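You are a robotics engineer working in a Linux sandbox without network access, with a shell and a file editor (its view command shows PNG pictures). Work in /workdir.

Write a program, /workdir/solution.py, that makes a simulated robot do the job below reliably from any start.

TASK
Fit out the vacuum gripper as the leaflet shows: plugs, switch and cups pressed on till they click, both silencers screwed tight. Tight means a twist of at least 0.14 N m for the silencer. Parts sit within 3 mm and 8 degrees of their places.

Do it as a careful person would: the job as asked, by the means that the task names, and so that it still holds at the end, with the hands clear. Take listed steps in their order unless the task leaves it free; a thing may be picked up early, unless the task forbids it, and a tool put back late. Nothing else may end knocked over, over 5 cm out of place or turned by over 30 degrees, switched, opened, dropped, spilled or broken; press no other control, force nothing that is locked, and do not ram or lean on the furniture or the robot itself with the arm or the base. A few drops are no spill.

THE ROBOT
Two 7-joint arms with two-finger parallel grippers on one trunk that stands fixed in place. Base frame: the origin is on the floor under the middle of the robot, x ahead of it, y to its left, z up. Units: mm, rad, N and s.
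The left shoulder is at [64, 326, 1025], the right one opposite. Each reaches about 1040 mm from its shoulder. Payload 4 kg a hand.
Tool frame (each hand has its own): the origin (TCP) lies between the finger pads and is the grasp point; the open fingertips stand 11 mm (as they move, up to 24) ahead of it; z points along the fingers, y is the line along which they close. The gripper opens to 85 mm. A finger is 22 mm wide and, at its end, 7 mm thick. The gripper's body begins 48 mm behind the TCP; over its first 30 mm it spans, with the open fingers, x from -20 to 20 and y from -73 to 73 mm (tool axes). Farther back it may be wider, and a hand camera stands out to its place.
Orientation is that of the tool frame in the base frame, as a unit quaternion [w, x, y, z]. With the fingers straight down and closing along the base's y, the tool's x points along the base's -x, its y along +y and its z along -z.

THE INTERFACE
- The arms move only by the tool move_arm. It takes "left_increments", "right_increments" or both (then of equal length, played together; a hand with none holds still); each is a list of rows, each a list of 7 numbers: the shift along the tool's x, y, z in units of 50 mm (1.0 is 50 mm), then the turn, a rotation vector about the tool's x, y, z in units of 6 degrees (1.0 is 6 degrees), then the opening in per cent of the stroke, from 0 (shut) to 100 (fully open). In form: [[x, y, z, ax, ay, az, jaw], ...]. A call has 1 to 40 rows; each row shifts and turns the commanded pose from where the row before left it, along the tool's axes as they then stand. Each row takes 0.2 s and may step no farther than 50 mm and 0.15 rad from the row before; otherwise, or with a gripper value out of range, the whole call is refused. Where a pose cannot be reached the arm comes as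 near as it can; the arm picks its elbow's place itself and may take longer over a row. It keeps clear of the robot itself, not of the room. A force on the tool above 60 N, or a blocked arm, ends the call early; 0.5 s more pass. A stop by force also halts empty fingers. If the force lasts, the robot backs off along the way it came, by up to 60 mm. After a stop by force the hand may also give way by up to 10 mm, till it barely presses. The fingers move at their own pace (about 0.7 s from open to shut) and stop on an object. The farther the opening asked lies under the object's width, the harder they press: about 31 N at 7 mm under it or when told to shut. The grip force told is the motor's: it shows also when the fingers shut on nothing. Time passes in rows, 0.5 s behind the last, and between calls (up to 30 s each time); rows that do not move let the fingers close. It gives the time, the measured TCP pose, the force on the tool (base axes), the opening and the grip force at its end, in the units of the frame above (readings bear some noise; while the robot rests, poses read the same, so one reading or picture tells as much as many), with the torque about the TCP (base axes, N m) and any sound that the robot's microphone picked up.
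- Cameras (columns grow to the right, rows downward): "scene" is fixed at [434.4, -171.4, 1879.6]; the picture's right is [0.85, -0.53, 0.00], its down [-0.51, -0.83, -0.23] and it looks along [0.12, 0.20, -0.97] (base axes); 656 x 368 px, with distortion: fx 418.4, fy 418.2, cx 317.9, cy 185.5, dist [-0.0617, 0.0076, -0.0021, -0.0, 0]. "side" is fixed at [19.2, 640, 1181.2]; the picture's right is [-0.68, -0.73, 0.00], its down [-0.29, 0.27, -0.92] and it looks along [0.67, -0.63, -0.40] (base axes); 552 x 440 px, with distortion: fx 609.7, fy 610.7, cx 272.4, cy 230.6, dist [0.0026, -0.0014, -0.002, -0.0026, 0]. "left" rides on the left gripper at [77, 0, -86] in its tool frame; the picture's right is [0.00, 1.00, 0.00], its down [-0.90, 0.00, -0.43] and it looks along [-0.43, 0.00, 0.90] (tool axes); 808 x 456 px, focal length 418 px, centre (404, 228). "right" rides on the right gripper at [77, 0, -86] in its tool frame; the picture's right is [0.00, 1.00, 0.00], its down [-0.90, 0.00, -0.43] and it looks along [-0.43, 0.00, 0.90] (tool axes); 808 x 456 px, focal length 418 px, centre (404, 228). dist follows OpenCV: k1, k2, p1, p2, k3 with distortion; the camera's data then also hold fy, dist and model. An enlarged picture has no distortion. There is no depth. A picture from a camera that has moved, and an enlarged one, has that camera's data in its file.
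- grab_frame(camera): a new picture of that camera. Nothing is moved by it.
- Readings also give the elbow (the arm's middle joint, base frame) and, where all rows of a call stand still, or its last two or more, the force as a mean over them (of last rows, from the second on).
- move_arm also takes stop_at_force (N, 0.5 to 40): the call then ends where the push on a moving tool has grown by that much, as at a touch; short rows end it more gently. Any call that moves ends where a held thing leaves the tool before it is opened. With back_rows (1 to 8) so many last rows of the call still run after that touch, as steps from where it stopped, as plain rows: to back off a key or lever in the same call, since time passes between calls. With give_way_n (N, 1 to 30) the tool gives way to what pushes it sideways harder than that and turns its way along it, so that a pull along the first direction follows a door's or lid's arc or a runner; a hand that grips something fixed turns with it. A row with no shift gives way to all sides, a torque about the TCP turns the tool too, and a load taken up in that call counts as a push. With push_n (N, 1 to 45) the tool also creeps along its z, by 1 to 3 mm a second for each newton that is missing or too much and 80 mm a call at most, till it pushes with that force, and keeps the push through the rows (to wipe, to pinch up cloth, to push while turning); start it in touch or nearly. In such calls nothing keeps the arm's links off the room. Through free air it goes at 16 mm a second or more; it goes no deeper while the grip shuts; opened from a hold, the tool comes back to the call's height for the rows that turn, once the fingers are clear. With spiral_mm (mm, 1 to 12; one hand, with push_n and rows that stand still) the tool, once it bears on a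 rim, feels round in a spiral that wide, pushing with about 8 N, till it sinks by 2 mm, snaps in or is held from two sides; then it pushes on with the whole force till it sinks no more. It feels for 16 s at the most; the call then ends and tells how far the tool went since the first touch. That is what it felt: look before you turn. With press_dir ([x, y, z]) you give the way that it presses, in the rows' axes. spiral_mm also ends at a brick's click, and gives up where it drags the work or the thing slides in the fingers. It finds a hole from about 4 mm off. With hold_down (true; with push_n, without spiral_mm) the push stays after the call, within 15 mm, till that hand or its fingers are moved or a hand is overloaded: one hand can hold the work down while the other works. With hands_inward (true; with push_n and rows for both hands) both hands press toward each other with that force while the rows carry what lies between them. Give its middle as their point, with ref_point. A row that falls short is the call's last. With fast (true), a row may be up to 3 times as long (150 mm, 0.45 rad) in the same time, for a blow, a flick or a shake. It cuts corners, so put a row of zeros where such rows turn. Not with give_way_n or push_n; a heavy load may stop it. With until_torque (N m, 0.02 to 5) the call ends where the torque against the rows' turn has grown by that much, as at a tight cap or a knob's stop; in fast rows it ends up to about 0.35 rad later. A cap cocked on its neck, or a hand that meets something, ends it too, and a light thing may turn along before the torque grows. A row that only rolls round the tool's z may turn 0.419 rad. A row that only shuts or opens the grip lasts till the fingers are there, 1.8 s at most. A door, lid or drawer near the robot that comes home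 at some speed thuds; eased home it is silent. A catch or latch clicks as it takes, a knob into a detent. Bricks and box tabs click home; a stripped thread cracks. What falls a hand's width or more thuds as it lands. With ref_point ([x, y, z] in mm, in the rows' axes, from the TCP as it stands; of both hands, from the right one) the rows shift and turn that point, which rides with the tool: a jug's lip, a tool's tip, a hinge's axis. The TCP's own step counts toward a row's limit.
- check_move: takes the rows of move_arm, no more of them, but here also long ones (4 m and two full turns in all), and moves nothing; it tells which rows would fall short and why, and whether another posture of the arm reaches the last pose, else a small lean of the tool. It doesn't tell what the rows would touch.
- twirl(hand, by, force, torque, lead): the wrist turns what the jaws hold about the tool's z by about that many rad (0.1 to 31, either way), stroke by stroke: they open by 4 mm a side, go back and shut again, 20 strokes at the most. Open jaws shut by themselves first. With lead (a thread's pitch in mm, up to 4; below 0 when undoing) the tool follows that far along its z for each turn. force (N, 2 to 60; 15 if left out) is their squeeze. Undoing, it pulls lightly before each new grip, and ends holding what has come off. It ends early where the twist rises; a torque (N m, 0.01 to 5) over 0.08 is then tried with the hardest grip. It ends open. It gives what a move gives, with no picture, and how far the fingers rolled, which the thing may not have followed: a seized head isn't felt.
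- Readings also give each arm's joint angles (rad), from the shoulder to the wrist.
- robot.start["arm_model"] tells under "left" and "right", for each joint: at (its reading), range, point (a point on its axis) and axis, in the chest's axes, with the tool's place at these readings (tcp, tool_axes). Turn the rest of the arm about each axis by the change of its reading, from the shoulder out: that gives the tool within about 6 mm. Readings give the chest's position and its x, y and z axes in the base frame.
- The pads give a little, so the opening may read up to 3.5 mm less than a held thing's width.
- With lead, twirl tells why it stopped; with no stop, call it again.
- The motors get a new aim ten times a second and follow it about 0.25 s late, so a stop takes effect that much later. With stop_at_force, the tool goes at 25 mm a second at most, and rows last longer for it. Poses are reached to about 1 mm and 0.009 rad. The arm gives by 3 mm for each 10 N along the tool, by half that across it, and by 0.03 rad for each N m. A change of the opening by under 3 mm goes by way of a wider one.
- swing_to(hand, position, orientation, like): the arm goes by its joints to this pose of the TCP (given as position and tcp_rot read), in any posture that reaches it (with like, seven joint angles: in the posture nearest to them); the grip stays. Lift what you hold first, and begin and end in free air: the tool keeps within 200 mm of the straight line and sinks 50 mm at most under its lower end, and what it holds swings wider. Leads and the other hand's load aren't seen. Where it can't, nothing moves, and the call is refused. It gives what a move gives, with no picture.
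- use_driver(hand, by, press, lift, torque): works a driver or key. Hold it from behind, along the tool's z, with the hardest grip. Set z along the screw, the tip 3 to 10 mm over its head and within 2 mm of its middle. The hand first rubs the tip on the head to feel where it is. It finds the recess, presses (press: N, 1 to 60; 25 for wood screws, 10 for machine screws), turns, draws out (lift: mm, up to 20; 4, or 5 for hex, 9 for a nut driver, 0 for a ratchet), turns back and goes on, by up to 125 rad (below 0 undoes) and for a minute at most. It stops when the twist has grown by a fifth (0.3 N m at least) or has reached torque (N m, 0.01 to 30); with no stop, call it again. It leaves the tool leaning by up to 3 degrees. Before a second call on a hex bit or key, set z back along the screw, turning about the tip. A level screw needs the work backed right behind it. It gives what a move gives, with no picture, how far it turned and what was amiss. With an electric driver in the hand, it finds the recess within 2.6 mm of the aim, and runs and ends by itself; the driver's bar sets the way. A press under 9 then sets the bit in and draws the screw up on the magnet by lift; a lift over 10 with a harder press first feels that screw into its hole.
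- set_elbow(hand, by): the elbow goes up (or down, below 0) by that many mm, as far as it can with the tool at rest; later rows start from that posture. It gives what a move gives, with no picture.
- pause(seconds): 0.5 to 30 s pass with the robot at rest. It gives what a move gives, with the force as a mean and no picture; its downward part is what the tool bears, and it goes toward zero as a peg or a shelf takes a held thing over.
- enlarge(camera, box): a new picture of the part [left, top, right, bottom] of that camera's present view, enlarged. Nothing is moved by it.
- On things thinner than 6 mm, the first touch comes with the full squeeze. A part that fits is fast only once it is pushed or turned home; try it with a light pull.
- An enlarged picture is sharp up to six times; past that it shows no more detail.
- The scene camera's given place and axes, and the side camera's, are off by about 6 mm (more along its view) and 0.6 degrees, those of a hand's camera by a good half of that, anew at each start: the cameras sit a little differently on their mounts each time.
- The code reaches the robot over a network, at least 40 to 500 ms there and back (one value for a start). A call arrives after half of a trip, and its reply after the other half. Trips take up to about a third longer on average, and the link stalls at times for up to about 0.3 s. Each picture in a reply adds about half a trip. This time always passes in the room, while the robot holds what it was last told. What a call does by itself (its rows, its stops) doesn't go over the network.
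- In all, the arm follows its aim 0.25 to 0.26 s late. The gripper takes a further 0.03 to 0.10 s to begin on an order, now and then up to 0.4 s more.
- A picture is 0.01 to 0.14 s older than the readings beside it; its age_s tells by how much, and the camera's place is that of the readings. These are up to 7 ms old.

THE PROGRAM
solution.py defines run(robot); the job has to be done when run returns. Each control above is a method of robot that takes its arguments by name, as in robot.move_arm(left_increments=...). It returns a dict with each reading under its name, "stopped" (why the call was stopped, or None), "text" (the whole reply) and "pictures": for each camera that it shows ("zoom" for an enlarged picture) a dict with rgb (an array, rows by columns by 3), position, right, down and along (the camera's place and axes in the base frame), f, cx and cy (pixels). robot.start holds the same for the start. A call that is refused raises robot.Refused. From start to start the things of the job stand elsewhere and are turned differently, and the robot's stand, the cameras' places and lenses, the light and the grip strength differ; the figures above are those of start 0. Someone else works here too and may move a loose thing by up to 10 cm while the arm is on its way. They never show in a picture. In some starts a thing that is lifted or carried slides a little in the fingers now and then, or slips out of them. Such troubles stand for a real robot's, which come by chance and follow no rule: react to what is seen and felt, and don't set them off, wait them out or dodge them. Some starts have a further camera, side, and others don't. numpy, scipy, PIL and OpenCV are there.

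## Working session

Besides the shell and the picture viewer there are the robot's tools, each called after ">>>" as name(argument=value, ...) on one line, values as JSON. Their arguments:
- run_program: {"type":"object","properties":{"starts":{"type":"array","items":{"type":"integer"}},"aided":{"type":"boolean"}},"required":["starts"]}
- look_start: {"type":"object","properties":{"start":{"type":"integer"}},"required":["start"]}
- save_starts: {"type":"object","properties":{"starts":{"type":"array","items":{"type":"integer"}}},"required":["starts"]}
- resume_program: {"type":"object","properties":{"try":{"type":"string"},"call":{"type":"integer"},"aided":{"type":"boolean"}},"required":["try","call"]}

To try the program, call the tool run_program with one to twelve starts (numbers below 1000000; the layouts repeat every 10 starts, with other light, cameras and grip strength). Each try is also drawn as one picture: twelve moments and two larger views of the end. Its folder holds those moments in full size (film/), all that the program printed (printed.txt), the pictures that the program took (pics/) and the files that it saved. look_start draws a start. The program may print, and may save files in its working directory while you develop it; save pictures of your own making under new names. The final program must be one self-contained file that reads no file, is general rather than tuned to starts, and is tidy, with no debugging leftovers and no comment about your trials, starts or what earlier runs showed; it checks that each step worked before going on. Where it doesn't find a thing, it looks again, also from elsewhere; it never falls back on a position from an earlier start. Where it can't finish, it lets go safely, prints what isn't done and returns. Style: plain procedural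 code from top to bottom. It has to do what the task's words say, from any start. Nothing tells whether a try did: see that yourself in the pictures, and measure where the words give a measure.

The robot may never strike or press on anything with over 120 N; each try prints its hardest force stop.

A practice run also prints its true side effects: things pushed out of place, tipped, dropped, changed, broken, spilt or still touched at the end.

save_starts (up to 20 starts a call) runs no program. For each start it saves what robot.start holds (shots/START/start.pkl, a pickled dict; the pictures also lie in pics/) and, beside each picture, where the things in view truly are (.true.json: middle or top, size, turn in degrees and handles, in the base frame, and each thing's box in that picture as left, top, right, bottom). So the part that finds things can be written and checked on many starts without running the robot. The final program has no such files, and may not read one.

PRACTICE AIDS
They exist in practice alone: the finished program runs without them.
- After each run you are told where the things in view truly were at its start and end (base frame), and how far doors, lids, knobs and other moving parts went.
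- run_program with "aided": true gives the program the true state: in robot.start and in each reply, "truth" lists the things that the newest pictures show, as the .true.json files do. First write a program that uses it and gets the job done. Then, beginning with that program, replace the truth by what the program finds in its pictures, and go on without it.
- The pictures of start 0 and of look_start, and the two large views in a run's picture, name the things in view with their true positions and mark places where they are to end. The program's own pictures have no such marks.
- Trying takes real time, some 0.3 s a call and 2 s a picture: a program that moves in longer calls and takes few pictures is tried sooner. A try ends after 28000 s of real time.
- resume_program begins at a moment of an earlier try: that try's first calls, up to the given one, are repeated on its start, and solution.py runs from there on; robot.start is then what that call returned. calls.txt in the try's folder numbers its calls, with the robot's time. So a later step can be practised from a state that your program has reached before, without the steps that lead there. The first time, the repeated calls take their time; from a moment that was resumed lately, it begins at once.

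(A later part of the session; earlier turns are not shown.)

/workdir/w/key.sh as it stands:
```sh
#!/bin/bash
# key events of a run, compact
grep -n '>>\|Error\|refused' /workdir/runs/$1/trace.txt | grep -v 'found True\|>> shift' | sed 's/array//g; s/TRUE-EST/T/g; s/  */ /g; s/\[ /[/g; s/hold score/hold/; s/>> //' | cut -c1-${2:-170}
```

```bash
cd /workdir && w/key.sh 019_start110 250
```

```text
50:things 14 views; missing {} lea[-79 212]:0.96 lef[-234 -39]:0.86 rig[243 -39]:0.71 cup[-343 -187]:0.86 cup[227 -166]:0.84 cup[-237 -140]:0.83 car[-109 -139]:0.81 cup[381 -23]:0.80 plu[206 207]:0.79 car[-303 -132]:0.70 plu[454 -152]:0.70 swi[308 8]
51:PLAN call 51 plug [50. -50. 2.] ('plug', ([206., 207., -50.]), 'right', (0, 30), ([-14.5, 0. , 40.6]), 'c4.6', 'seat')
58:found False plug [206.5 206.6 -50. ] score 0.00 sight 1.00 T [61.5 -101.4 -7.3] tilt 90
60:PICK FAILED
75:things 7 views; missing {'plug': 1} lea[-79 212]:0.96 lef[-234 -39]:0.86 rig[243 -39]:0.71 cup[-237 -140]:0.89 cup[381 -23]:0.84 car[-109 -139]:0.74 car[-303 -132]:0.70 cup[227 -165]:0.63 plu[262 118]L:0.62 swi[308 8]L:0.60 sle[-363 -89]:0.89 sle[
92:things 14 views; missing {} lea[-79 212]:0.96 lef[-234 -39]:0.86 rig[243 -39]:0.71 cup[-237 -140]:0.90 cup[227 -166]:0.90 cup[381 -23]:0.88 plu[454 -152]:0.81 car[-303 -132]:0.75 car[-109 -139]:0.73 cup[-343 -187]:0.63 plu[262 118]L:0.71 swi[308 9
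93:PLAN call 102 plug [50. -50. 2.] ('plug', ([454., -152., -50.]), 'right', (0, -38), ([8.9, 0. , 39. ]), 'c7.7', 'seat')
110:hold 0.78 before T [-1.8 -0.8 -1.7] tilt 0 d [2. -0.6 1. ] turn [0. 2.2 0. ] T [-1.8 -0.1 0.3] tilt 0
127:home True depth 12 off [1.3 0.7 0.1] ['snap']
135:rise 0.5 score 0.86 T [-0.2 1.4 -0.3] tilt 0
137:PLAN call 142 plug [-45. -2. 2.] ('plug', ([262., 118., -42.]), 'right', (0, -70), ([15.7, 0. , 29.6]), 'c5.0', 'STAGE [13. -147. -42.]')
153:hold 0.86 before T [-0.6 1.3 -0.1] tilt 88 d [-0.9 -0.6 1.5] turn [0. -2.8 0. ] T [-0.1 1.8 0.9] tilt 88
158:PLAN call 162 plug [-45. -2. 2.] ('plug', ([13., -147., -42.]), 'left', (0, 38), ([-8.9, 0. , 39. ]), 'c8.9', 'seat')
175:hold 0.84 before T [0.6 -0.3 0.7] tilt 1 d [-4.5 0.6 5.8] turn [0. 0. 0.] T [0.3 0.3 8.1] tilt 1
180:hold 0.90 before T [-0. 0.9 8.1] tilt 1 d [-0.1 0.1 -0.1] turn [0. -0. 0.] T [0.1 1.1 8.1] tilt 1
185:PLAN call 188 plug [-45. -2. 2.] ('plug', ([-120., 140., -50.]), 'left', (0, 30), ([-14.5, 0. , 40.6]), 'c3.9', 'seat')
201:hold 0.74 before T [1.5 1.2 -0.6] tilt 1 d [-10. 0.2 4.8] turn [0. -12.5 0. ] T [2.9 3.9 8.9] tilt 1
206:hold 0.75 before T [-1.8 1.8 9.6] tilt 13 d [-0.3 -0.1 -0.3] turn [0. 0. 0.] T [-2. 2.1 9.6] tilt 13
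220:home False depth 12 off [1. -0.5 -8.1] []
224:hold 0.86 {'height_known': True} before T [-1.3 1.6 9.8] tilt 7 d [0.2 -0.4 0.2] turn [0. -0. 0.] T [-0.8 1.8 9.8] tilt 7
240:home False depth 12 off [0.9 -0.3 -8.2] []
244:hold 0.88 {'height_known': True} before T [-0.9 1. 9.9] tilt 6 d [0.3 -0.3 0.2] turn [0. 0. 0.] T [-0.4 0.9 9.9] tilt 6
260:home False depth 12 off [0.1 0.1 -9. ] []
263:hold 0.89 {'height_known': True} before T [-0.7 0.7 9.5] tilt 6 d [-0.4 -0.2 -0.3] turn [0. 0. 0.] T [-0.9 1.2 9.5] tilt 6
265: !! swing_to refused it found no way there; nothing moved
269:hold 0.52 before T [1.4 0.7 9.9] tilt 6 d [0.2 0.3 0.2] turn [0. -0. 0.] T [1. 0.7 9.9] tilt 6
274:PLAN call 269 plug [-45. -2. 2.] ('plug', ([21., -161., -50.]), 'left', (0, 10), ([-3.6, 0. , 43.1]), 'c2.1', 'seat')
288:hold 0.65 before T [0.3 1.3 -0.4] tilt 1 d [-0.1 0.5 -0. ] turn [0. -0. 0.] T [-0. 1.6 -0.4] tilt 1
293:home True depth 12 off [-0.5 0.1 -0.1] ['snap']
299:rise 1.0 score 0.91 T [-0.4 1.4 -0.3] tilt 0
301:PLAN call 292 switch [-12. -46. 0.] ('switch', ([308., 9., -36.]), 'right', (1, -90), ([23. , 0. , 13.4]), 'c1.9', 'STAGE [11. -144. -36.]')
317:hold 0.52 before d [-0.1 -0.3 -3.1] turn [0. 3.7 0. ] 
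322:PLAN call 312 switch [-12. -46. 0.] ('switch', ([11., -143., -36.]), 'right', (1, -38), ([12.6, 0. , 34.6]), 'c4.9', 'STAGE [120. -160. -50.]')
339:hold 0.66 before d [5.7 -0.1 -0.1] turn [-0. 11.2 0. ] 
341: !! swing_to refused it found no way there; nothing moved
346:FORGET switch
361:things 6 views; missing {} lea[-79 212]:0.96 lef[-234 -39]:0.86 rig[243 -39]:0.71 cup[227 -166]:0.91 cup[-237 -140]:0.90 cup[381 -23]:0.86 cup[-343 -187]:0.78 car[-303 -132]:0.73 car[-109 -139]:0.67 sle[138 -113]:0.89 sle[-333 -32]:0.88 sle[-45 -
378:things 13 views; missing {} lea[-79 212]:0.96 lef[-234 -39]:0.86 rig[243 -39]:0.71 cup[-237 -140]:0.92 cup[227 -166]:0.91 cup[381 -23]:0.90 cup[-343 -187]:0.85 car[-303 -131]:0.75 car[-109 -139]:0.70 sle[139 -113]:0.91 sle[-363 -89]:0.90 sle[-333
379:PLAN call 377 switch [-12. -46. 0.] None
```

```bash
cd /workdir; ls; wc src/*.py; cat build.sh; cat src/a_data.py src/b_geom.py
```

```text
build.sh
dev.py
dev2.py
ex.py
pics
runs
shots
solution.py
src
start0
w
  107   900  5656 src/a_data.py
  183  1223  8063 src/b_geom.py
  229  1303  9634 src/c_robot.py
  284  1843 14388 src/d_vision.py
  107   873  7339 src/dev_tail.py
  141   823  6852 src/e_find.py
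  230  1404 11194 src/f_things.py
  189  1487 10856 src/g_plan.py
  430  2380 19401 src/h_work.py
   35   128  1271 src/z_run.py
 1935 12364 94654 total
#!/bin/bash
cd /workdir
if [ "$1" = final ]; then cat src/[a-z]_*.py > solution.py; else cat src/[a-z]_*.py src/dev_tail.py $1 > solution.py; fi
cat src/[a-z]_*.py > w/sol.py
python3 -m pyflakes w/sol.py 2>/dev/null; python3 -c "import ast;ast.parse(open('solution.py').read())"
"""Fit out the vacuum gripper as its leaflet shows.

Places are given in the cell frame. Its origin is the middle of the gripper body's top face,
x runs to the right along the body, y away from its lettered side and z up. The program finds
this frame in its pictures. Units: mm, rad, N.
"""
import itertools

import cv2
import numpy as np
from scipy.spatial.transform import Rotation

UP = np.array([0.0, 0.0, 1.0])
TABLE = -50.0
PLATE_HEIGHT = 790.0
TABLE_AREA = (-405, 620, -239, 330)

# The room's fixed furniture: x, y and z limits, and the radius of its upright edges.
FURNITURE = [
    (-405, 1200, -239, 470, -90, TABLE - 0.9, 0),
    (-1200, 1200, 460, 560, -90, 900, 0),
    (-1200, -438, -232, 470, 50, 103, 0),
    (-640, -482, -155, -30, 100, 185, 0),
    (-1000, -490, 130, 470, 100, 700, 0),
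    (342, 850, -700, -115, 140, 180, 32),
]

# Round features of the body: x, y, radius, height, radius of the bore's mouth, colour.
BOSSES = [(x, y, 6, 42, 2.4, "steel") for x in (-100, 100) for y in (-52, 52)] + [
    (-104, 0, 10.5, 16, 0, "steel"), (104, 0, 10.5, 16, 0, "steel"),
    (-45, 48, 11.5, 26, 0, "brass"), (15, 48, 11.5, 26, 0, "brass"),
    (50, -50, 10.5, 14, 0, "black"), (-45, -2, 10.5, 14, 0, "black"),
    (-23, -46, 9.5, 12, 0, "black"), (-1, -46, 9.5, 12, 0, "black"),
]

# The parts; heights count from a part's foot. grip: the heights between which the fingers hold it; width: the
# opening at which they do; press: the most force for seating it. A turned part has sections (a colour and
# pairs of height and radius) and marks (colour, height and radius of a round spot on one of its ends).
PARTS = {
    "plug": dict(colour="red", grip=(12, 30), width=15.8, press=24, clicks=True, marks=[],
                 sections=[("red", (0, 4.3), (1, 5), (12, 5)), ("red", (12, 8), (29.3, 8), (30, 7.4))]),
    "switch": dict(colour="green", grip=(12, 36), width=28, press=30, clicks=True),
    "pin": dict(colour="steel", grip=(14, 38), width=11.9, press=8, clicks=False, marks=[],
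                sections=[("steel", (0, 5.3), (0.8, 6), (38, 6)), ("steel", (38, 6), (46, 1.7))]),
    "cartridge": dict(colour="orange", grip=(22, 46), width=14.1, press=10, clicks=False, marks=[],
                      sections=[("orange", (0, 6.3), (0.8, 7), (46, 7)), ("white", (46, 5), (52, 5))]),
    "silencer": dict(colour="black", grip=(16, 44), width=28.9, press=5, hover=34, clicks=False, marks=[],
                     sections=[("black", (0, 15), (12, 15)), ("white", (12, 14.2), (37.5, 14.2)),
                               ("black", (37.5, 14.3), (43, 14.3), (44, 13.4))]),
    "sleeve": dict(colour="black", grip=(4, 30), width=21.6, press=6, clicks=False,
                   marks=[("black", 30, 6.7), ("black", 0, 6.7)],
                   sections=[("black", (0, 10), (0.6, 10.5), (29.4, 10.5), (30, 10))]),
    "cup": dict(colour="blue", grip=(20, 41), width=37.2, press=30, clicks=True, marks=[("blue", 25, 2.9)],
                sections=[("brass", (0, 10.8), (16, 10.8)), ("blue", (16, 12.5), (20.5, 16.6), (25.5, 12.5)),
                          ("blue", (25.5, 12.5), (33.5, 19.6), (34, 19.6))]),
}

# Hues in degrees, with their spread, in the plane of log(red / green) and log(blue / green).
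HUES = {"red": (0, 15), "orange": (-43, 12), "brass": (-68, 12), "green": (-155, 25), "blue": (130, 25)}

# The silencers' thread: its pitch and length. They are turned till the twist is TIGHT, or has long been FIRM (N m).
PITCH, THREAD = 1.5, 4.5
TIGHT, FIRM = 0.32, 0.19

# Between places, all that the hand carries keeps above this height; and it never plans for less room than this.
CRUISE, LEAST_ROOM = 85.0, 1.4

# The merit from which a find counts as sure.
SURE = 0.57

# The leaflet's steps in order: the part, where its foot belongs, and the height at which it meets its seat.
STEPS = (
    [("plug", (50, -50, 2), 14), ("plug", (-45, -2, 2), 14), ("switch", (-12, -46, 0), 12)]
    + [("pin", (x, 0, 0), 16) for x in (-104, 104)]
    + [("cartridge", (x, 48, 0), 26) for x in (-45, 15)]
    + [("silencer", (x, 48, 18.5), 26) for x in (-45, 15)]
    + [("sleeve", (x, y, 0), 42) for y in (52, -52) for x in (-100, 100)]
    + [("cup", (x, y, 30), 42) for y in (52, -52) for x in (-100, 100)]
)

# Rounds of places for the hand camera, each with the point of the table that it looks at.
VIEWPOINTS = [
    [((-260, -170, 340), (-275, -100)), ((-240, 110, 340), (-250, 40)), ((20, 130, 340), (20, 50)),
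     ((290, 110, 340), (330, 20)), ((260, -150, 340), (275, -90)), ((0, -190, 340), (0, -110))],
    [((170, -170, 220), (400, -150)), ((420, 40, 260), (440, -100)), ((400, 120, 300), (450, 150)), ((150, 130, 260), (150, 150)),
     ((-120, 130, 260), (-140, 150)), ((-290, -20, 270), (-330, 0)), ((-150, -150, 240), (-170, -140))],
]

# The two loose storage plates: x, y and radius of their collars.
NESTS = {
    "left nest": [(-30, 29, 12), (-30, -21, 12), (30, 29, 11), (30, -21, 11)],
    "right nest": [(-30, 29, 10), (30, 29, 10), (-11, -21, 10), (11, -21, 8)],
}
NEST_TOP = TABLE + 6

# Where the leaflet and the plates are looked for: round which point, how far from it, and at which turns (degrees).
STANDS = {"leaflet": ((-30, 230), 150, range(-36, 37, 2)),
          "left nest": ((-235, -39), 110, range(-44, 45, 4)), "right nest": ((235, -39), 110, range(-44, 45, 4))}

# The arm: upper arm, forearm, wrist to TCP; and the hand camera in the tool frame.
UPPER_ARM, FOREARM, WRIST = 420.8, 314.4, 309.5
CAMERA_AT = np.array([77.0, 0.0, -86.0])
CAMERA_AXES = np.array([[0, 1, 0], [-0.9028, 0, -0.4301], [-0.4301, 0, 0.9028]]).T
HANDS = ("left", "right")

# What the program knows at run time.
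STATE = {}


# ---------------------------------------------------------------- geometry

def rot(vector):
    return cv2.Rodrigues(np.asarray(vector, float))[0]


def rot_x(angle):
    return rot([angle, 0, 0])


def rot_y(angle):
    return rot([0, angle, 0])


def rot_z(angle):
    return rot([0, 0, angle])


def rotvec(R):
    return Rotation.from_matrix(R).as_rotvec()


def unit(vector):
    return vector / max(np.linalg.norm(vector), 1e-9)


def tool_axes(yaw, lean):
    """Fingers down, camera side toward yaw, the fingers leaning toward the camera side."""
    return rot_z(yaw) @ np.diag([1.0, -1.0, -1.0]) @ rot_y(lean)


def lathe(profile, x=0.0, y=0.0):
    """Points of a turned shape, from (height, radius) pairs."""
    a = np.linspace(0, 2 * np.pi, 40, endpoint=False)
    return np.vstack([np.c_[x + r * np.cos(a), y + r * np.sin(a), np.full(40, z)] for z, r in profile])


def corners(x0, x1, y0, y1, z0, z1):
    return np.array(list(itertools.product((x0, x1), (y0, y1), (z0, z1))), float)


def piece(points, colour, order_at=None):
    """A convex piece of a shape. Pieces hide each other by the distance of order_at."""
    return dict(points=points, colour=colour, order_at=points.mean(0) if order_at is None else np.array(order_at))


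def block(x0, x1, y0, y1, z0, z1, radius=0.0):
    """A solid for clearance checks. Its rows: the middle, three of axes, half sizes, the radius of its upright edges."""
    low, high = np.array([x0, y0, z0], float), np.array([x1, y1, z1], float)
    return np.vstack([(low + high) / 2, np.eye(3), (high - low) / 2 - [radius, radius, 0], np.full(3, radius)])


def column(x, y, radius, z0, z1):
    return block(x - radius, x + radius, y - radius, y + radius, z0, z1, radius)


def placed(solids, p, R):
    return [np.vstack([p + R @ solid[0], R @ solid[1:4], solid[4:]]) for solid in solids]


def distances(points, solids):
    """From each solid to each point; below 0 the point lies inside."""
    d = np.abs((points - solids[:, :1]) @ solids[:, 1:4]) - solids[:, 4:5]
    x, y, z = d[..., 0], d[..., 1], d[..., 2]
    across = np.sqrt(np.maximum(x, 0) ** 2 + np.maximum(y, 0) ** 2) + np.minimum(np.maximum(x, y), 0) - solids[:, 5, :1]
    return np.sqrt(np.maximum(across, 0) ** 2 + np.maximum(z, 0) ** 2) + np.minimum(np.maximum(across, z), 0)


def gap(balls, solids):
    """Least distance between balls (rows of x, y, z, radius) and solids; below 0 they overlap."""
    return float((distances(balls[:, :3], np.asarray(solids)) - balls[:, 3]).min()) if len(solids) and len(balls) else 99.0


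def body_model():
    shape = [piece(corners(-124, 124, -74, 74, -0.1, 0), "steel", (0, 0, -900))]
    solids = [block(-124, 124, -74, 74, -21, 0), block(-100, 100, -60, 60, TABLE, -20)]
    for x, y, r, h, bore, colour in BOSSES:
        chamfer = 1.5 if bore else 0.5
        shape.append(piece(lathe([(0, r), (h - chamfer, r), (h, r - chamfer)], x, y), colour))
        if bore:
            shape.append(piece(lathe([(h, bore)], x, y), "black"))
        solids.append(column(x, y, r, 0, h))
    return dict(shape=shape, solids=solids)


def nest_model(collars):
    shape, solids = [piece(corners(-57, 57, -54.5, 54.5, 5.9, 6), "steel", (0, 0, -900))], [block(-57, 57, -54.5, 54.5, 0, 6)]
    for x, y, r in collars:
        shape += [piece(lathe([(6, r), (18, r)], x, y), "steel"), piece(lathe([(18, r - 4.5)], x, y), "steel")]
        solids.append(column(x, y, r, 6, 18))
    return dict(shape=shape, solids=solids)


def leaflet_model():
    """An A3 board that leans back on a base plate; its origin is the middle of its front edge."""
    foot, lean = np.array([0, 0, 4.0]), rot_x(-np.pi / 6)
    return dict(shape=[piece(corners(-210, 210, 0, 0.1, 0, 297) @ lean.T + foot, "white")],
                solids=placed([block(-212, 212, -2, 8, -4, 300)], foot, lean) + [block(-212, 212, 0, 160, 0, 6)])


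def turned_model(sections, marks):
    shape, solids = [], []
    for colour, *profile in sections:
        low, high = profile[0][0], profile[-1][0]
        shape.append(piece(lathe(profile), colour, (0, 0, (low + high) / 2)))
        solids.append(column(0, 0, max(r for _, r in profile), low, high))
    for colour, z, r in marks:
        shape.append(piece(lathe([(z, r)]), colour, (0, 0, high + 1 if z else -1)))
    return dict(shape=shape, solids=solids)


def switch_model():
    """A box with rounded edges, a thick and a thin stem below, and a display with lettering on top."""
    rounding = np.array([1.5 * unit(np.array(d, float)) for d in itertools.product((-1, 0, 1), repeat=3)])
    box = (corners(-19.5, 19.5, -12.5, 12.5, 13.5, 34.5)[:, None] + rounding).reshape(-1, 3)
    shape = [piece(box, "green", (0, 0, 18)), piece(corners(-15, 15, -8.5, 8.5, 36, 36), "black", (0, 0, 54)),
             piece(corners(-4.3, 12.2, -3.3, 3.3, 36, 36), "letters", (0, 0, 54.1)),
             piece(lathe([(0, 4.3), (0.7, 5), (12, 5)], -11), "brass", (-0.1, 0, 6)),
             piece(lathe([(0, 2), (0.7, 2.6), (12, 2.6)], 11), "steel", (0.1, 0, 6))]
    return dict(shape=shape, solids=[block(-21, 21, -14, 14, 12, 36), column(-11, 0, 5, 0, 12), column(11, 0, 2.6, 0, 12)])


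def all_models():
    models = {name: nest_model(collars) for name, collars in NESTS.items()}
    models.update(body=body_model(), leaflet=leaflet_model())
    for kind, part in PARTS.items():
        models[kind] = switch_model() if kind == "switch" else turned_model(part["sections"], part["marks"])
    for model in models.values():
        model["points"] = np.vstack([part["points"] for part in model["shape"]])
        model["middle"] = (model["points"].min(0) + model["points"].max(0)) / 2
    return models


MODELS = all_models()


# ---------------------------------------------------------------- the hand's shape

def fingertip(opening):
    """How far the fingertips stand ahead of the TCP."""
    return -33 + np.sqrt(57.5 ** 2 - (opening / 2 - 5.5) ** 2)


def finger_pieces(opening):
    """Convex pieces of both fingers with their links, in the tool frame."""
    pad, tip = opening / 2, fingertip(opening)
    y, z = pad + 7.7, tip - 44.5
    pieces = [
        corners(-11, 11, pad, pad + 7.7, tip - 38, tip),
        np.vstack([corners(-7.5, 7.5, pad + 2, pad + 11, tip - 20, tip - 2),
                   corners(-13.5, 13.5, pad + 1, pad + 15, z - 5, z + 9)]),
        corners(-13.5, 13.5, pad + 1, y + 25, z - 13, z + 6),
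        np.vstack([corners(-20, 20, y - 7, y + 7, z - 7, z + 7), corners(-20, 20, 6, 20, -85, -70)]),
        np.vstack([corners(-13.5, 13.5, y + 11, y + 25, z - 13, z + 1),
                   corners(-13.5, 13.5, 50, 63 + 0.13 * opening, -92, -66)]),
    ]
    return pieces + [points * [1, -1, 1] for points in pieces]


def hand_balls(opening):
    """The hand up to the wrist as balls in the tool frame; all but the fingers with some margin."""
    pad, tip = opening / 2, fingertip(opening)
    y, z = pad + 7.7, tip - 44.5
    balls = [(x, pad + d, tip - k, 0) for x in (-11, -5.5, 0, 5.5, 11) for d in (0, 7.7) for k in (0, 6, 13, 21, 29, 37)]
    balls += [(x, pad + 8 + 0.1 * k, tip - k, 4) for x in (-4, 4) for k in range(6, 38, 6)]
    balls += [(x, y + d, z - 0.3 * d, 8.5) for x in (-7, 7) for d in (0, 9, 18)]
    for t in np.linspace(0, 1, 5):
        balls += [(x, y + t * (13 - y), z + t * (-77 - z), 8.5) for x in (-13, 13)]
        balls += [(x, (1 - t) * (y + 18) + t * (57 + 0.13 * opening), z - 6 + t * (-77 - z), 9) for x in (-7, 7)]
    balls += [(x, -y, z, r) for x, y, z, r in balls]
    balls += [(x, y, -60, 15) for x in (-5, 5) for y in (-12, 0, 12)]
    balls += [(0, y, -85, 25) for y in (-40, -20, 0, 20, 40)]
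    balls += [(-42, y, z, 16) for y in (-8, 8) for z in (-86, -100, -112)]
    balls += [(x, y, z, 20) for x, z in ((78, -89), (85, -101), (58, -112)) for y in (-10, 10)]
    balls += [(60, y, -145, 30) for y in (-28, 0, 28)]
    balls += [(0, 0, z, 53) for z in range(-125, -290, -30)] + [(0, 0, -WRIST, 72)]
    return np.array(balls, float)


def moved_balls(balls, p, R):
    return np.c_[balls[:, :3] @ R.T + p, balls[:, 3]]
```

```bash
cd /workdir; cat src/c_robot.py src/d_vision.py
```

```text
# ---------------------------------------------------------------- readings and moves

def call(control, **arguments):
    reply = getattr(STATE["robot"], control)(**arguments)
    STATE["readings"].update(reply)
    if reply.get("heard"):
        STATE["sounds"].append(str(reply["heard"]))
    return reply


def reading(hand, name):
    return STATE["readings"][hand + "_" + name]


def tool_pose(hand):
    """The measured TCP and tool axes in the cell frame."""
    origin, axes = STATE["frame"][hand]
    w, x, y, z = reading(hand, "tcp_rot")
    return axes.T @ (reading(hand, "position") - origin), axes.T @ Rotation.from_quat([x, y, z, w]).as_matrix()


def row(hand, shift=(0, 0, 0), turn=(0, 0, 0)):
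    jaw = float(np.clip(STATE["jaw"][hand] / 0.85, 0, 100))
    return [float(s) / 50 for s in shift] + [float(np.degrees(t)) / 6 for t in turn] + [jaw]


def play(hand, rows, **options):
    """Play rows. True if the hand got through them all."""
    for first in range(0, len(rows), 40):
        reply = call("move_arm", **{hand + "_increments": rows[first:first + 40]}, **options)
        if reply["stopped"] or any("out of reach" in key for key in reply):
            STATE["aim"][hand] = tool_pose(hand)
            return False
    return True


def rows_to(hand, p, R, step=30.0):
    """The rows for a straight line from the hand's aim to a new one, in whole tenths of a millimetre."""
    start, start_axes = at, axes = STATE["aim"][hand]
    whole_turn, rows = rotvec(start_axes.T @ R), []
    count = int(max(1, np.ceil(np.linalg.norm(p - start) / step), np.ceil(np.linalg.norm(whole_turn) / 0.14)))
    for share in np.arange(1, count + 1) / count:
        shift = np.round((start + share * (p - start) - at) @ axes, 1)
        turn = np.round(rotvec(axes.T @ start_axes @ rot(share * whole_turn)), 3)
        rows.append(row(hand, shift, turn))
        at, axes = at + axes @ shift, axes @ rot(turn)
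    STATE["aim"][hand] = (at, axes)
    return rows


def move(hand, p, R=None, step=30.0, **options):
    """Move in a straight line. True if nothing stopped the hand."""
    return play(hand, rows_to(hand, p, STATE["aim"][hand][1] if R is None else R, step) + [row(hand)], **options)


def nudge(hand, shift, **options):
    return move(hand, STATE["aim"][hand][0] + shift, **options)


def follow(hand, poses, **options):
    return all(move(hand, p, R, **options) for p, R in poses)


def settle(hand, p, R, within=0.4):
    """Correct the aim till the measured pose is the wanted one."""
    for attempt in range(4):
        (at, axes), (aim, aim_axes) = tool_pose(hand), STATE["aim"][hand]
        miss = p - at
        if np.linalg.norm(miss * [1, 1, 0.4]) < within and np.linalg.norm(rotvec(R @ axes.T)) < 0.012:
            break
        share = 1 if attempt < 2 else 0.6
        move(hand, aim + share * miss, rot(share * rotvec(R @ axes.T)) @ aim_axes, step=12)
    STATE["aim"][hand] = (np.array(p, float), R)


def force(hand):
    """The force on the tool in the cell frame."""
    return STATE["frame"][hand][1].T @ reading(hand, "ft_force")


def holding(hand):
    return STATE["held"] is not None and abs(reading(hand, "opening") - STATE["held"]["width"]) < 6


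def set_jaw(hand, opening):
    STATE["jaw"][hand] = opening
    play(hand, [row(hand)])
    return reading(hand, "opening")


def swing(hand, p, R):
    """Go to a pose by the joints, elbow up; where the robot refuses that, by rows along the same way. True if it got there."""
    origin, axes = STATE["frame"][hand]
    x, y, z, w = Rotation.from_matrix(axes @ R).as_quat()
    side = 1 if hand == "right" else -1
    q = joints(hand, p, R)
    like = [side * q[0], q[1], 0, q[2], -side * q[3], q[4], -side * q[5]]
    try:
        reply = call("swing_to", hand=hand, position=(origin + axes @ p).tolist(),
                     orientation=[float(w), float(x), float(y), float(z)], like=[float(a) for a in like])
        through = not reply["stopped"]
    except STATE["robot"].Refused:
        start = joints(hand, *tool_pose(hand))
        stops = [arm_places(hand, start + t * (q - start))[1:] for t in np.linspace(0, 1, 2 + int(np.abs(q - start).max() / 0.12))]
        through = play(hand, [line for stop in stops[1:-1] + [(p, R)] for line in rows_to(hand, *stop, 35)] + [row(hand)])
    arrived = through and np.linalg.norm(tool_pose(hand)[0] - p) < 6
    STATE["aim"][hand] = (np.array(p, float), R) if arrived else tool_pose(hand)
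    return arrived


# ---------------------------------------------------------------- reach and clearance

def shoulder(hand):
    return np.array([60.0, 330.0 if hand == "left" else -330.0, 1025.0])


def shoulder_in_cell(hand):
    origin, axes = STATE["frame"][hand]
    return axes.T @ (shoulder(hand) - origin)


def joints(hand, p, R):
    """Angles of the elbow-up posture: bearing, shoulder, elbow and the wrist's three."""
    origin, axes = STATE["frame"][hand]
    wrist = origin + axes @ (p - WRIST * R[:, 2]) - shoulder(hand)
    span = np.linalg.norm(wrist)
    elbow = np.arccos(np.clip((span ** 2 - UPPER_ARM ** 2 - FOREARM ** 2) / (2 * UPPER_ARM * FOREARM), -1, 1))
    bearing = np.arctan2(wrist[1], wrist[0])
    lift = np.arccos(wrist[2] / span) - np.arctan2(FOREARM * np.sin(elbow), UPPER_ARM + FOREARM * np.cos(elbow))
    M = (rot_z(bearing) @ rot_y(lift + elbow)).T @ axes @ R
    sign = 1 if M[0, 2] >= 0 else -1
    return np.array([bearing, lift, elbow, np.arctan2(sign * M[1, 2], sign * M[0, 2]),
                     sign * np.arccos(np.clip(M[2, 2], -1, 1)), np.arctan2(-sign * M[2, 1], sign * M[2, 0])])


def arm_places(hand, q):
    """The elbow, the TCP and the tool axes at these angles, in the cell frame."""
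    origin, axes = STATE["frame"][hand]
    upper = axes.T @ rot_z(q[0]) @ rot_y(q[1])
    fore = upper @ rot_y(q[2])
    R = fore @ rot_z(q[3]) @ rot_y(q[4]) @ rot_z(q[5] + np.pi)
    elbow = shoulder_in_cell(hand) + UPPER_ARM * upper[:, 2]
    return elbow, elbow + FOREARM * fore[:, 2] + WRIST * R[:, 2], R


def strain(hand, p, R):
    """How awkward a pose is for the arm; infinite where it is out of reach."""
    q = joints(hand, p, R)
    if not (0.3 < q[2] < 2.3 and abs(q[0]) < 2.6 and abs(q[4]) < 1.92 and abs(q[5]) < 2.85):
        return np.inf
    stretched = 4 * max(0, 0.6 - q[2])
    cramped = 4 * max(0, 0.15 - q[1]) + 4 * max(0, 0.3 - abs(q[4]))
    return stretched + cramped + 0.25 * abs(q[5]) + 0.3 * abs(q[3])


def clearance(hand, p, R, balls, solids):
    """Least distance of the hand (balls in the tool frame) and the forearm from the solids, as far as it matters."""
    elbow = arm_places(hand, joints(hand, p, R))[0]
    wrist = p - WRIST * R[:, 2]
    balls = np.vstack([moved_balls(balls, p, R), [(*(wrist + t * (elbow - wrist)), 70) for t in (0.25, 0.5, 0.75, 1)]])
    front = np.linalg.norm(balls[:, :3] - p, axis=1) < 45
    away = distances(p[None], solids)[:, 0]
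    return min(gap(balls[front], solids[away < 75]), gap(balls[~front], solids[(away < 150) | (solids[:, 4].max(1) > 70)]))


def solids_of(things):
    return [solid for thing in things for solid in placed(MODELS[thing["kind"]]["solids"], thing["p"], thing["R"])]


def obstacles(*without):
    others = [thing for thing in STATE["things"] if not any(thing is other for other in (*without, STATE["held"]))]
    return np.array([block(*limits) for limits in FURNITURE] + MODELS["body"]["solids"] + solids_of(others))


def load_balls(kind, hold, spare=0.0):
    """A held part as balls in the tool frame."""
    points = MODELS[kind]["points"][::5] @ hold[1].T + hold[0]
    return np.c_[points, np.full(len(points), spare)]


def travel(hand, p, R):
    """Swing to a pose, by way of higher stops where the direct way is not clear."""
    other, held = HANDS[hand == "left"], STATE["held"]
    if STATE["busy"] == other and not park(other):
        return False
    STATE["busy"] = hand
    balls, solids = hand_balls(reading(hand, "opening")), obstacles()
    if held:
        balls = np.vstack([balls, load_balls(held["kind"], held["hold"])])

    def room(q):
        return clearance(hand, *arm_places(hand, q)[1:], balls, solids)

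    for _ in range(2):
        start, goal = joints(hand, *tool_pose(hand)), joints(hand, p, R)
        wanted = min(20, 0.8 * room(start), 0.8 * room(goal))
        if np.abs(goal - start).max() < 0.12:
            return move(hand, p, R)
        routes = []
        for first, second in ((0, 0), (0.15, 0), (0, 0.15), (0.15, 0.15), (0.3, 0.3), (0.5, 0.5)):
            stops = [q - [0, a, 0, 0, 0, 0] for q, a in ((start, first), (goal, second)) if a] + [goal]
            least = min(room(a + t * (b - a)) for a, b in zip([start] + stops, stops) for t in np.linspace(0, 1, 17))
            routes.append((min(least, wanted), stops))
            if least >= wanted:
                break
        least, stops = max(routes, key=lambda route: route[0])
        if least > min(wanted, 3) - 1e-6 and all(swing(hand, *arm_places(hand, q)[1:]) for q in stops):
            return True
        if held and not holding(hand):
            return False
        swing(hand, *arm_places(hand, joints(hand, *tool_pose(hand)) - [0, 0.2, 0, 0, 0, 0])[1:])
    return False


def rest_pose(hand):
    """High up near the shoulder, turned a little away from the other arm."""
    origin, axes = STATE["frame"][hand]
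    bearing = 0.45 if hand == "left" else -0.45
    p = shoulder(hand) + rot_z(bearing) @ [400, 0, 110]
    return axes.T @ (p - origin), axes.T @ tool_axes(bearing, 0.1)


def park(hand):
    STATE["busy"] = None
    parked = travel(hand, *rest_pose(hand))
    STATE["busy"] = None
    return parked


# ---------------------------------------------------------------- pictures

def make_view(picture, hand=None):
    """A picture with its camera's place, prepared for finding edges."""
    rgb, f = picture["rgb"], picture["f"]
    centre = np.array([picture["cx"], picture["cy"]]) - 0.5
    if picture.get("dist") is not None:
        K = np.array([[f, 0, centre[0]], [0, f, centre[1]], [0, 0, 1]])
        rgb = cv2.undistort(rgb, K * [[1], [1], [1]] + np.diag([0, picture["fy"] - f, 0]), np.array(picture["dist"]), None, K)
    u, _, vt = np.linalg.svd(np.stack([picture["right"], picture["down"], picture["along"]], 1))
    view = dict(hand=hand, given=(np.array(picture["position"], float), u @ vt), f=f, centre=centre, rgb=rgb,
                soft=cv2.GaussianBlur(np.sqrt(rgb.astype(np.float32)), (0, 0), 0.8), fields={},
                cover=np.full(rgb.shape[:2], -999, np.float32))
    view["c"], view["C"] = view["given"]
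    if hand:
        place_camera(view, STATE["frame"][hand], STATE["mount"][hand])
        p, R = tool_pose(hand)
        for points in finger_pieces(reading(hand, "opening")):
            paint(view, view["cover"], points @ R.T + p, 999)
        view["cover"] = cv2.dilate(view["cover"], np.ones((5, 5)))
    return view


def place_camera(view, frame, mount):
    """Set the camera's place c and axes C in the cell frame, allowing for how it sits on its mount."""
    (origin, axes), (position, given) = frame, view["given"]
    view["c"] = axes.T @ (position + given @ mount[:3] - origin)
    view["C"] = axes.T @ given @ rot(mount[3:] / 1000)


def project(view, points):
    d = (points - view["c"]).reshape(-1, 3) @ view["C"]
    return (d[:, :2] * (view["f"] / np.maximum(d[:, 2:], 1)) + view["centre"]).reshape(points.shape[:-1] + (2,))


def on_plane(view, pixels, z):
    rays = np.c_[(pixels - view["centre"]) / view["f"], np.ones(len(pixels))] @ view["C"].T
    return view["c"] + rays * (z - view["c"][2]) / np.minimum(rays[:, 2:], -1e-3)


def paint(view, image, points, value):
    points = points[(points - view["c"]) @ view["C"][:, 2] > 3]
    if len(points) > 2:
        cv2.fillConvexPoly(image, cv2.convexHull(np.clip(project(view, points), -2e4, 2e4).round().astype(np.int32)), value)


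def behind(view, solids):
    """The view, knowing that these solids hide what lies below them. Its cover holds their heights."""
    slabs = []
    for solid in solids:
        middle, axes, half, radius = solid[0], solid[1:4], solid[4], solid[5, 0]
        rim = (corners(-half[0], half[0], -half[1], half[1], 0, 0)[::2, None] + lathe([(0, radius)])[::5]).reshape(-1, 3)
        levels = np.linspace(-half[2], half[2], int(min(2 + half[2] / 4, 25)))
        slabs += [np.vstack([rim + low * UP, rim + high * UP]) @ axes.T + middle for low, high in zip(levels, levels[1:])]
    cover = np.full_like(view["cover"], -999)
    for points in sorted(slabs, key=lambda points: points[:, 2].max()):
        paint(view, cover, points, points[:, 2].max())
    return dict(view, cover=np.maximum(view["cover"], cv2.dilate(cover, np.ones((5, 5)))))


def shrunk(view, times):
    """The view with fewer pixels, for rough searches."""
    def smaller(image, way):
        return cv2.resize(image, None, fx=1 / times, fy=1 / times, interpolation=way)

    return dict(view, f=view["f"] / times, centre=(view["centre"] + 0.5) / times - 0.5, fields={},
                soft=cv2.GaussianBlur(smaller(view["soft"], cv2.INTER_AREA), (0, 0), 0.6),
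                cover=smaller(view["cover"], cv2.INTER_NEAREST))


def look_up(image, pixels, outside=0.0):
    """The image's values at an array of places."""
    flat = pixels.reshape(-1, pixels.shape[-2], 2).astype(np.float32)
    values = cv2.remap(image, flat, None, cv2.INTER_LINEAR, borderMode=cv2.BORDER_CONSTANT, borderValue=(outside,) * 4)
    return values.reshape(pixels.shape[:-1] + image.shape[2:])


def take_view(hand, target=None, width=0):
    """A picture from the hand; with a target, enlarged to about that width (mm) round it."""
    call("pause", seconds=0.5)
    if target is None:
        return make_view(call("grab_frame", camera=hand)["pictures"][hand], hand)
    p, R = tool_pose(hand)
    d = (target - p - R @ CAMERA_AT) @ R @ CAMERA_AXES
    size = np.array([808, 456])
    half = size / 2 * np.clip(418 * width / d[2] / 456, 1 / 3, 1)
    middle = np.clip(d[:2] / d[2] * 418 + size / 2, half, size - half)
    box = [int(round(b)) for b in (*(middle - half), *(middle + half))]
    return make_view(call("enlarge", camera=hand, box=box)["pictures"]["zoom"], hand)


def draw_shape(view, shape, p, R):
    """The shape's pieces as they cover each other in this view.

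    Gives an image of piece numbers (-1 where there is none), its top left corner in the view,
    and the pieces from back to front, each with the points and pixels of its rim.
    """
    c = R.T @ (view["c"] - p)
    rims = []
    for index in np.argsort([-np.linalg.norm(part["order_at"] - c) for part in shape]):
        points = shape[index]["points"]
        pixels = np.clip(project(view, points @ R.T + p), -2e4, 2e4)
        hull = cv2.convexHull(pixels.astype(np.float32), returnPoints=False)[:, 0]
        rims.append((index, points[hull], pixels[hull]))
    every, size = np.vstack([rim[2] for rim in rims]), np.array(view["cover"].shape[::-1])
    low, high = np.clip(every.min(0) - 4, 0, size - 1).astype(int), np.clip(every.max(0) + 5, 1, size).astype(int)
    layers = np.full((high - low)[::-1], -1, np.int16)
    for index, _, pixels in rims:
        cv2.fillConvexPoly(layers, np.round((pixels - low) * 16).astype(np.int32), int(index), shift=4)
    return layers, low, rims


def whole_outline(view, shape, p, R, spacing=4.0):
    """Points of the shape that would show as edges in this view, and their normals in the picture."""
    layers, low, rims = draw_shape(view, shape, p, R)
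    rank_of, found = np.full(len(shape) + 1, -1), []
    for rank, (index, points, pixels) in enumerate(rims):
        rank_of[index] = rank
        if shape[index]["colour"] == "letters":
            continue
        sides = pixels - np.roll(pixels, 1, 0)
        lengths = np.linalg.norm(sides, axis=1) + 1e-9
        ends = np.cumsum(lengths)
        marks = np.arange(spacing / 2, ends[-1], max(spacing, ends[-1] / 300))
        k = np.searchsorted(ends, marks)
        back = ((ends[k] - marks) / lengths[k])[:, None]
        found.append((points[k] * (1 - back) + points[k - 1] * back, sides[k, ::-1] * [1, -1] / lengths[k, None], np.full(len(k), rank)))
    points, normals, ranks = (np.concatenate(values) for values in zip(*found))
    pixels = project(view, points @ R.T + p) - low
    outer, inner = (np.clip(np.round(pixels + s * normals).astype(int), 0, np.array(layers.shape[::-1]) - 1) for s in (2, -2))
    shown = (rank_of[layers[outer[:, 1], outer[:, 0]]] < ranks) & (rank_of[layers[inner[:, 1], inner[:, 0]]] <= ranks)
    return points[shown], normals[shown]


def outline(view, shape, p, R):
    """The part of the outline that is in sight."""
    points, normals = whole_outline(view, shape, p, R)
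    seen = in_sight(view, points @ R.T + p) if len(points) else []
    return points[seen], normals[seen]


def in_sight(view, points):
    """Which points lie in the picture, with nothing known in front of them."""
    pixels = project(view, points)
    return look_up(view["cover"], pixels, 999.0) < points[..., 2] + 1


def nearest_edges(view, pixels, normals, reach):
    """How far along each normal the best edge lies (pixels), and its strength."""
    steps = np.arange(-reach - 1, reach + 1.01, 0.5)
    line = cv2.remap(view["soft"], (pixels[:, None] + normals[:, None] * steps[:, None]).astype(np.float32), None,
                     cv2.INTER_LINEAR, borderMode=cv2.BORDER_REPLICATE)
    slope, steps = np.linalg.norm(line[:, 2:] - line[:, :-2], axis=2), steps[1:-1]
    peaks = np.zeros_like(slope)
    peaks[:, 1:-1] = slope[:, 1:-1] * (slope[:, 1:-1] >= np.maximum(slope[:, 2:], slope[:, :-2]))
    k = np.clip((np.sqrt(peaks) * np.exp(-0.5 * (steps / reach) ** 2)).argmax(1), 1, len(steps) - 2)
    i = np.arange(len(k))
    before, top, after = slope[i, k - 1], slope[i, k], slope[i, k + 1]
    return steps[k] + 0.5 * np.clip(0.5 * (before - after) / np.minimum(before - 2 * top + after, -1e-6), -0.5, 0.5), peaks[i, k]


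def fit_edges(shape, views, arrange, spread, reaches, x=None):
    """Fit a shape's outline to the edges in the views.

    arrange(x) gives the shape's pose for the unknowns x, and may move the cameras;
    spread is how far each unknown is expected to lie from 0. Gives x and the share of edges met.
    """
    spread = np.array(spread, float)
    x, met = np.zeros(len(spread)) if x is None else x, 0.0
    for reach in reaches:
        p, R = arrange(x)
        matches, trust, total = [], [], 0
        for view in views:
            points, normals = outline(view, shape, p, R)
            if len(points) > 5:
                pixels = project(view, points @ R.T + p)
                offset, strength = nearest_edges(view, pixels, normals, reach)
                good = strength > 0.12
                total += len(points)
                matches.append((view, points[good], normals[good], ((pixels * normals).sum(1) + offset)[good]))
                trust.append(np.full(good.sum(), 4 * min(1, 40 / len(points))))
        if not matches:
            break

        def misses(x):
            p, R = arrange(x)
            return np.concatenate([(project(view, points @ R.T + p) * normals).sum(1) - edge
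                                   for view, points, normals, edge in matches])

        miss = misses(x)
        slopes = np.array([misses(x + step) - miss for step in np.diag(spread) / 100]) * 100
        change = np.zeros(len(x))
        for _ in range(6):
            weighted = slopes * np.concatenate(trust) / (1 + ((miss + change @ slopes) / max(0.6, reach / 4)) ** 2)
            change = -np.linalg.solve(weighted @ slopes.T + np.eye(len(x)), weighted @ miss + x / spread)
        x = x + change * spread
        met = (np.abs(miss + change @ slopes) < 1.0).sum() / total
    arrange(x)
    return x, met


def edge_field(view):
    """Per pixel: the edge's direction as a doubled angle, scaled by how clear the edge is."""
    fields = view["fields"]
    if "edges" not in fields:
        gx, gy = (cv2.Sobel(view["soft"], cv2.CV_32F, *order, scale=0.125) for order in ((1, 0), (0, 1)))
        xx, yy, xy = (gx * gx).sum(2), (gy * gy).sum(2), (gx * gy).sum(2)
        field = np.dstack([xx - yy, 2 * xy]) * (np.tanh(np.sqrt(xx + yy) / 0.2) / (xx + yy + 1e-6))[..., None]
        fields["edges"] = cv2.GaussianBlur(field, (0, 0), 0.7)
    return fields["edges"]


def ramp(values, zero, one):
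    return np.clip((values - zero) / (one - zero), 0, 1)


def colour_field(view, colour):
    """Per pixel: how well it agrees with a colour, from 0 to 1."""
    fields = view["fields"]
    if colour not in fields:
        logs = np.log(view["soft"] ** 2 + 8)
        red, blue, light = logs[..., 0] - logs[..., 1], logs[..., 2] - logs[..., 1], logs.mean(2)
        hue, vivid = np.degrees(np.arctan2(blue, red)), np.hypot(red, blue)
        dark = ramp(light - (np.percentile(light, 65) + 5.0) / 2, -0.45, -0.9)
        for name, (middle, spread) in HUES.items():
            fields[name] = ramp(vivid, 0.18, 0.32) * ramp(np.abs((hue - middle + 180) % 360 - 180), spread + 10, spread)
        fields["black"] = dark * ramp(vivid, 0.45, 0.3)
        fields["white"] = (1 - dark) * ramp(vivid, 0.35, 0.22)
        fields["steel"] = ramp(light, 3.6, 4.1) * ramp(vivid, 0.4, 0.28)
        fields["letters"] = 1 - dark
    return fields[colour]


def sweep(view, field, points, shifts):
    """A field's values at the points, for each shift of them, and which are in sight."""
    a, b = ((points - view["c"]) @ view["C"]).astype(np.float32), (shifts @ view["C"]).astype(np.float32)
    scale = np.float32(view["f"]) / np.maximum(a[:, 2, None] + b[:, 2], 1)
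    x, y = ((a[:, k, None] + b[:, k]) * scale + np.float32(view["centre"][k]) for k in (0, 1))
    cover = cv2.remap(view["cover"], x, y, cv2.INTER_NEAREST, borderMode=cv2.BORDER_CONSTANT, borderValue=999)
    return cv2.remap(field, x, y, cv2.INTER_LINEAR), cover < points[:, 2, None] + shifts[:, 2] + 1


def edge_scores(view, shape, p, R, shifts):
    """For each shift of the shape: how well edges follow its outline, and the share of it in sight."""
    points, normals = whole_outline(view, shape, p, R)
    if not len(points):
        return np.zeros(len(shifts)), np.zeros(len(shifts))
    some = np.linspace(0, len(points) - 1, min(len(points), 90)).astype(int)
    edges, seen = sweep(view, edge_field(view), points[some] @ R.T + p, shifts)
    nx, ny = normals[some].T.astype(np.float32)
    along = (nx * nx - ny * ny) @ (edges[..., 0] * seen) + (2 * nx * ny) @ (edges[..., 1] * seen)
    return along / np.maximum(seen.sum(0), 1), seen.mean(0)


def colour_scores(view, shape, p, R, shifts):
    """For each shift of the shape: how well the picture agrees with its colours."""
    layers, low, _ = draw_shape(view, shape, p, R)
    agree, total = np.zeros(len(shifts)), np.full(len(shifts), 1e-6)
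    for index, part in enumerate(shape):
        pixels = np.argwhere(layers == index)[:, ::-1] + low
        if len(pixels):
            points = on_plane(view, pixels[::1 + len(pixels) // 23], (R @ part["points"].mean(0) + p)[2])
            values, seen = sweep(view, colour_field(view, part["colour"]), points, shifts)
            agree += np.sqrt(len(pixels)) * (values * seen).mean(0)
            total += np.sqrt(len(pixels)) * seen.mean(0)
    return agree / total


def scores(kind, views, p, R, shifts=np.zeros((1, 3))):
    """How well a thing at this pose, for each shift, explains the views; and how many views' worth of it they show."""
    shape, total, sight = MODELS[kind]["shape"], np.zeros(len(shifts)), np.zeros(len(shifts))
    for view in views:
        edges, seen = edge_scores(view, shape, p, R, shifts)
        if seen.any():
            total += seen * edges * (colour_scores(view, shape, p, R, shifts) if kind in PARTS else 1)
            sight += seen
    return total / np.maximum(sight, 0.5), sight


def square_grid(half, step):
    line = np.arange(-half, half + 1e-6, step)
    return np.array([(x, y, 0.0) for x in line for y in line])
```

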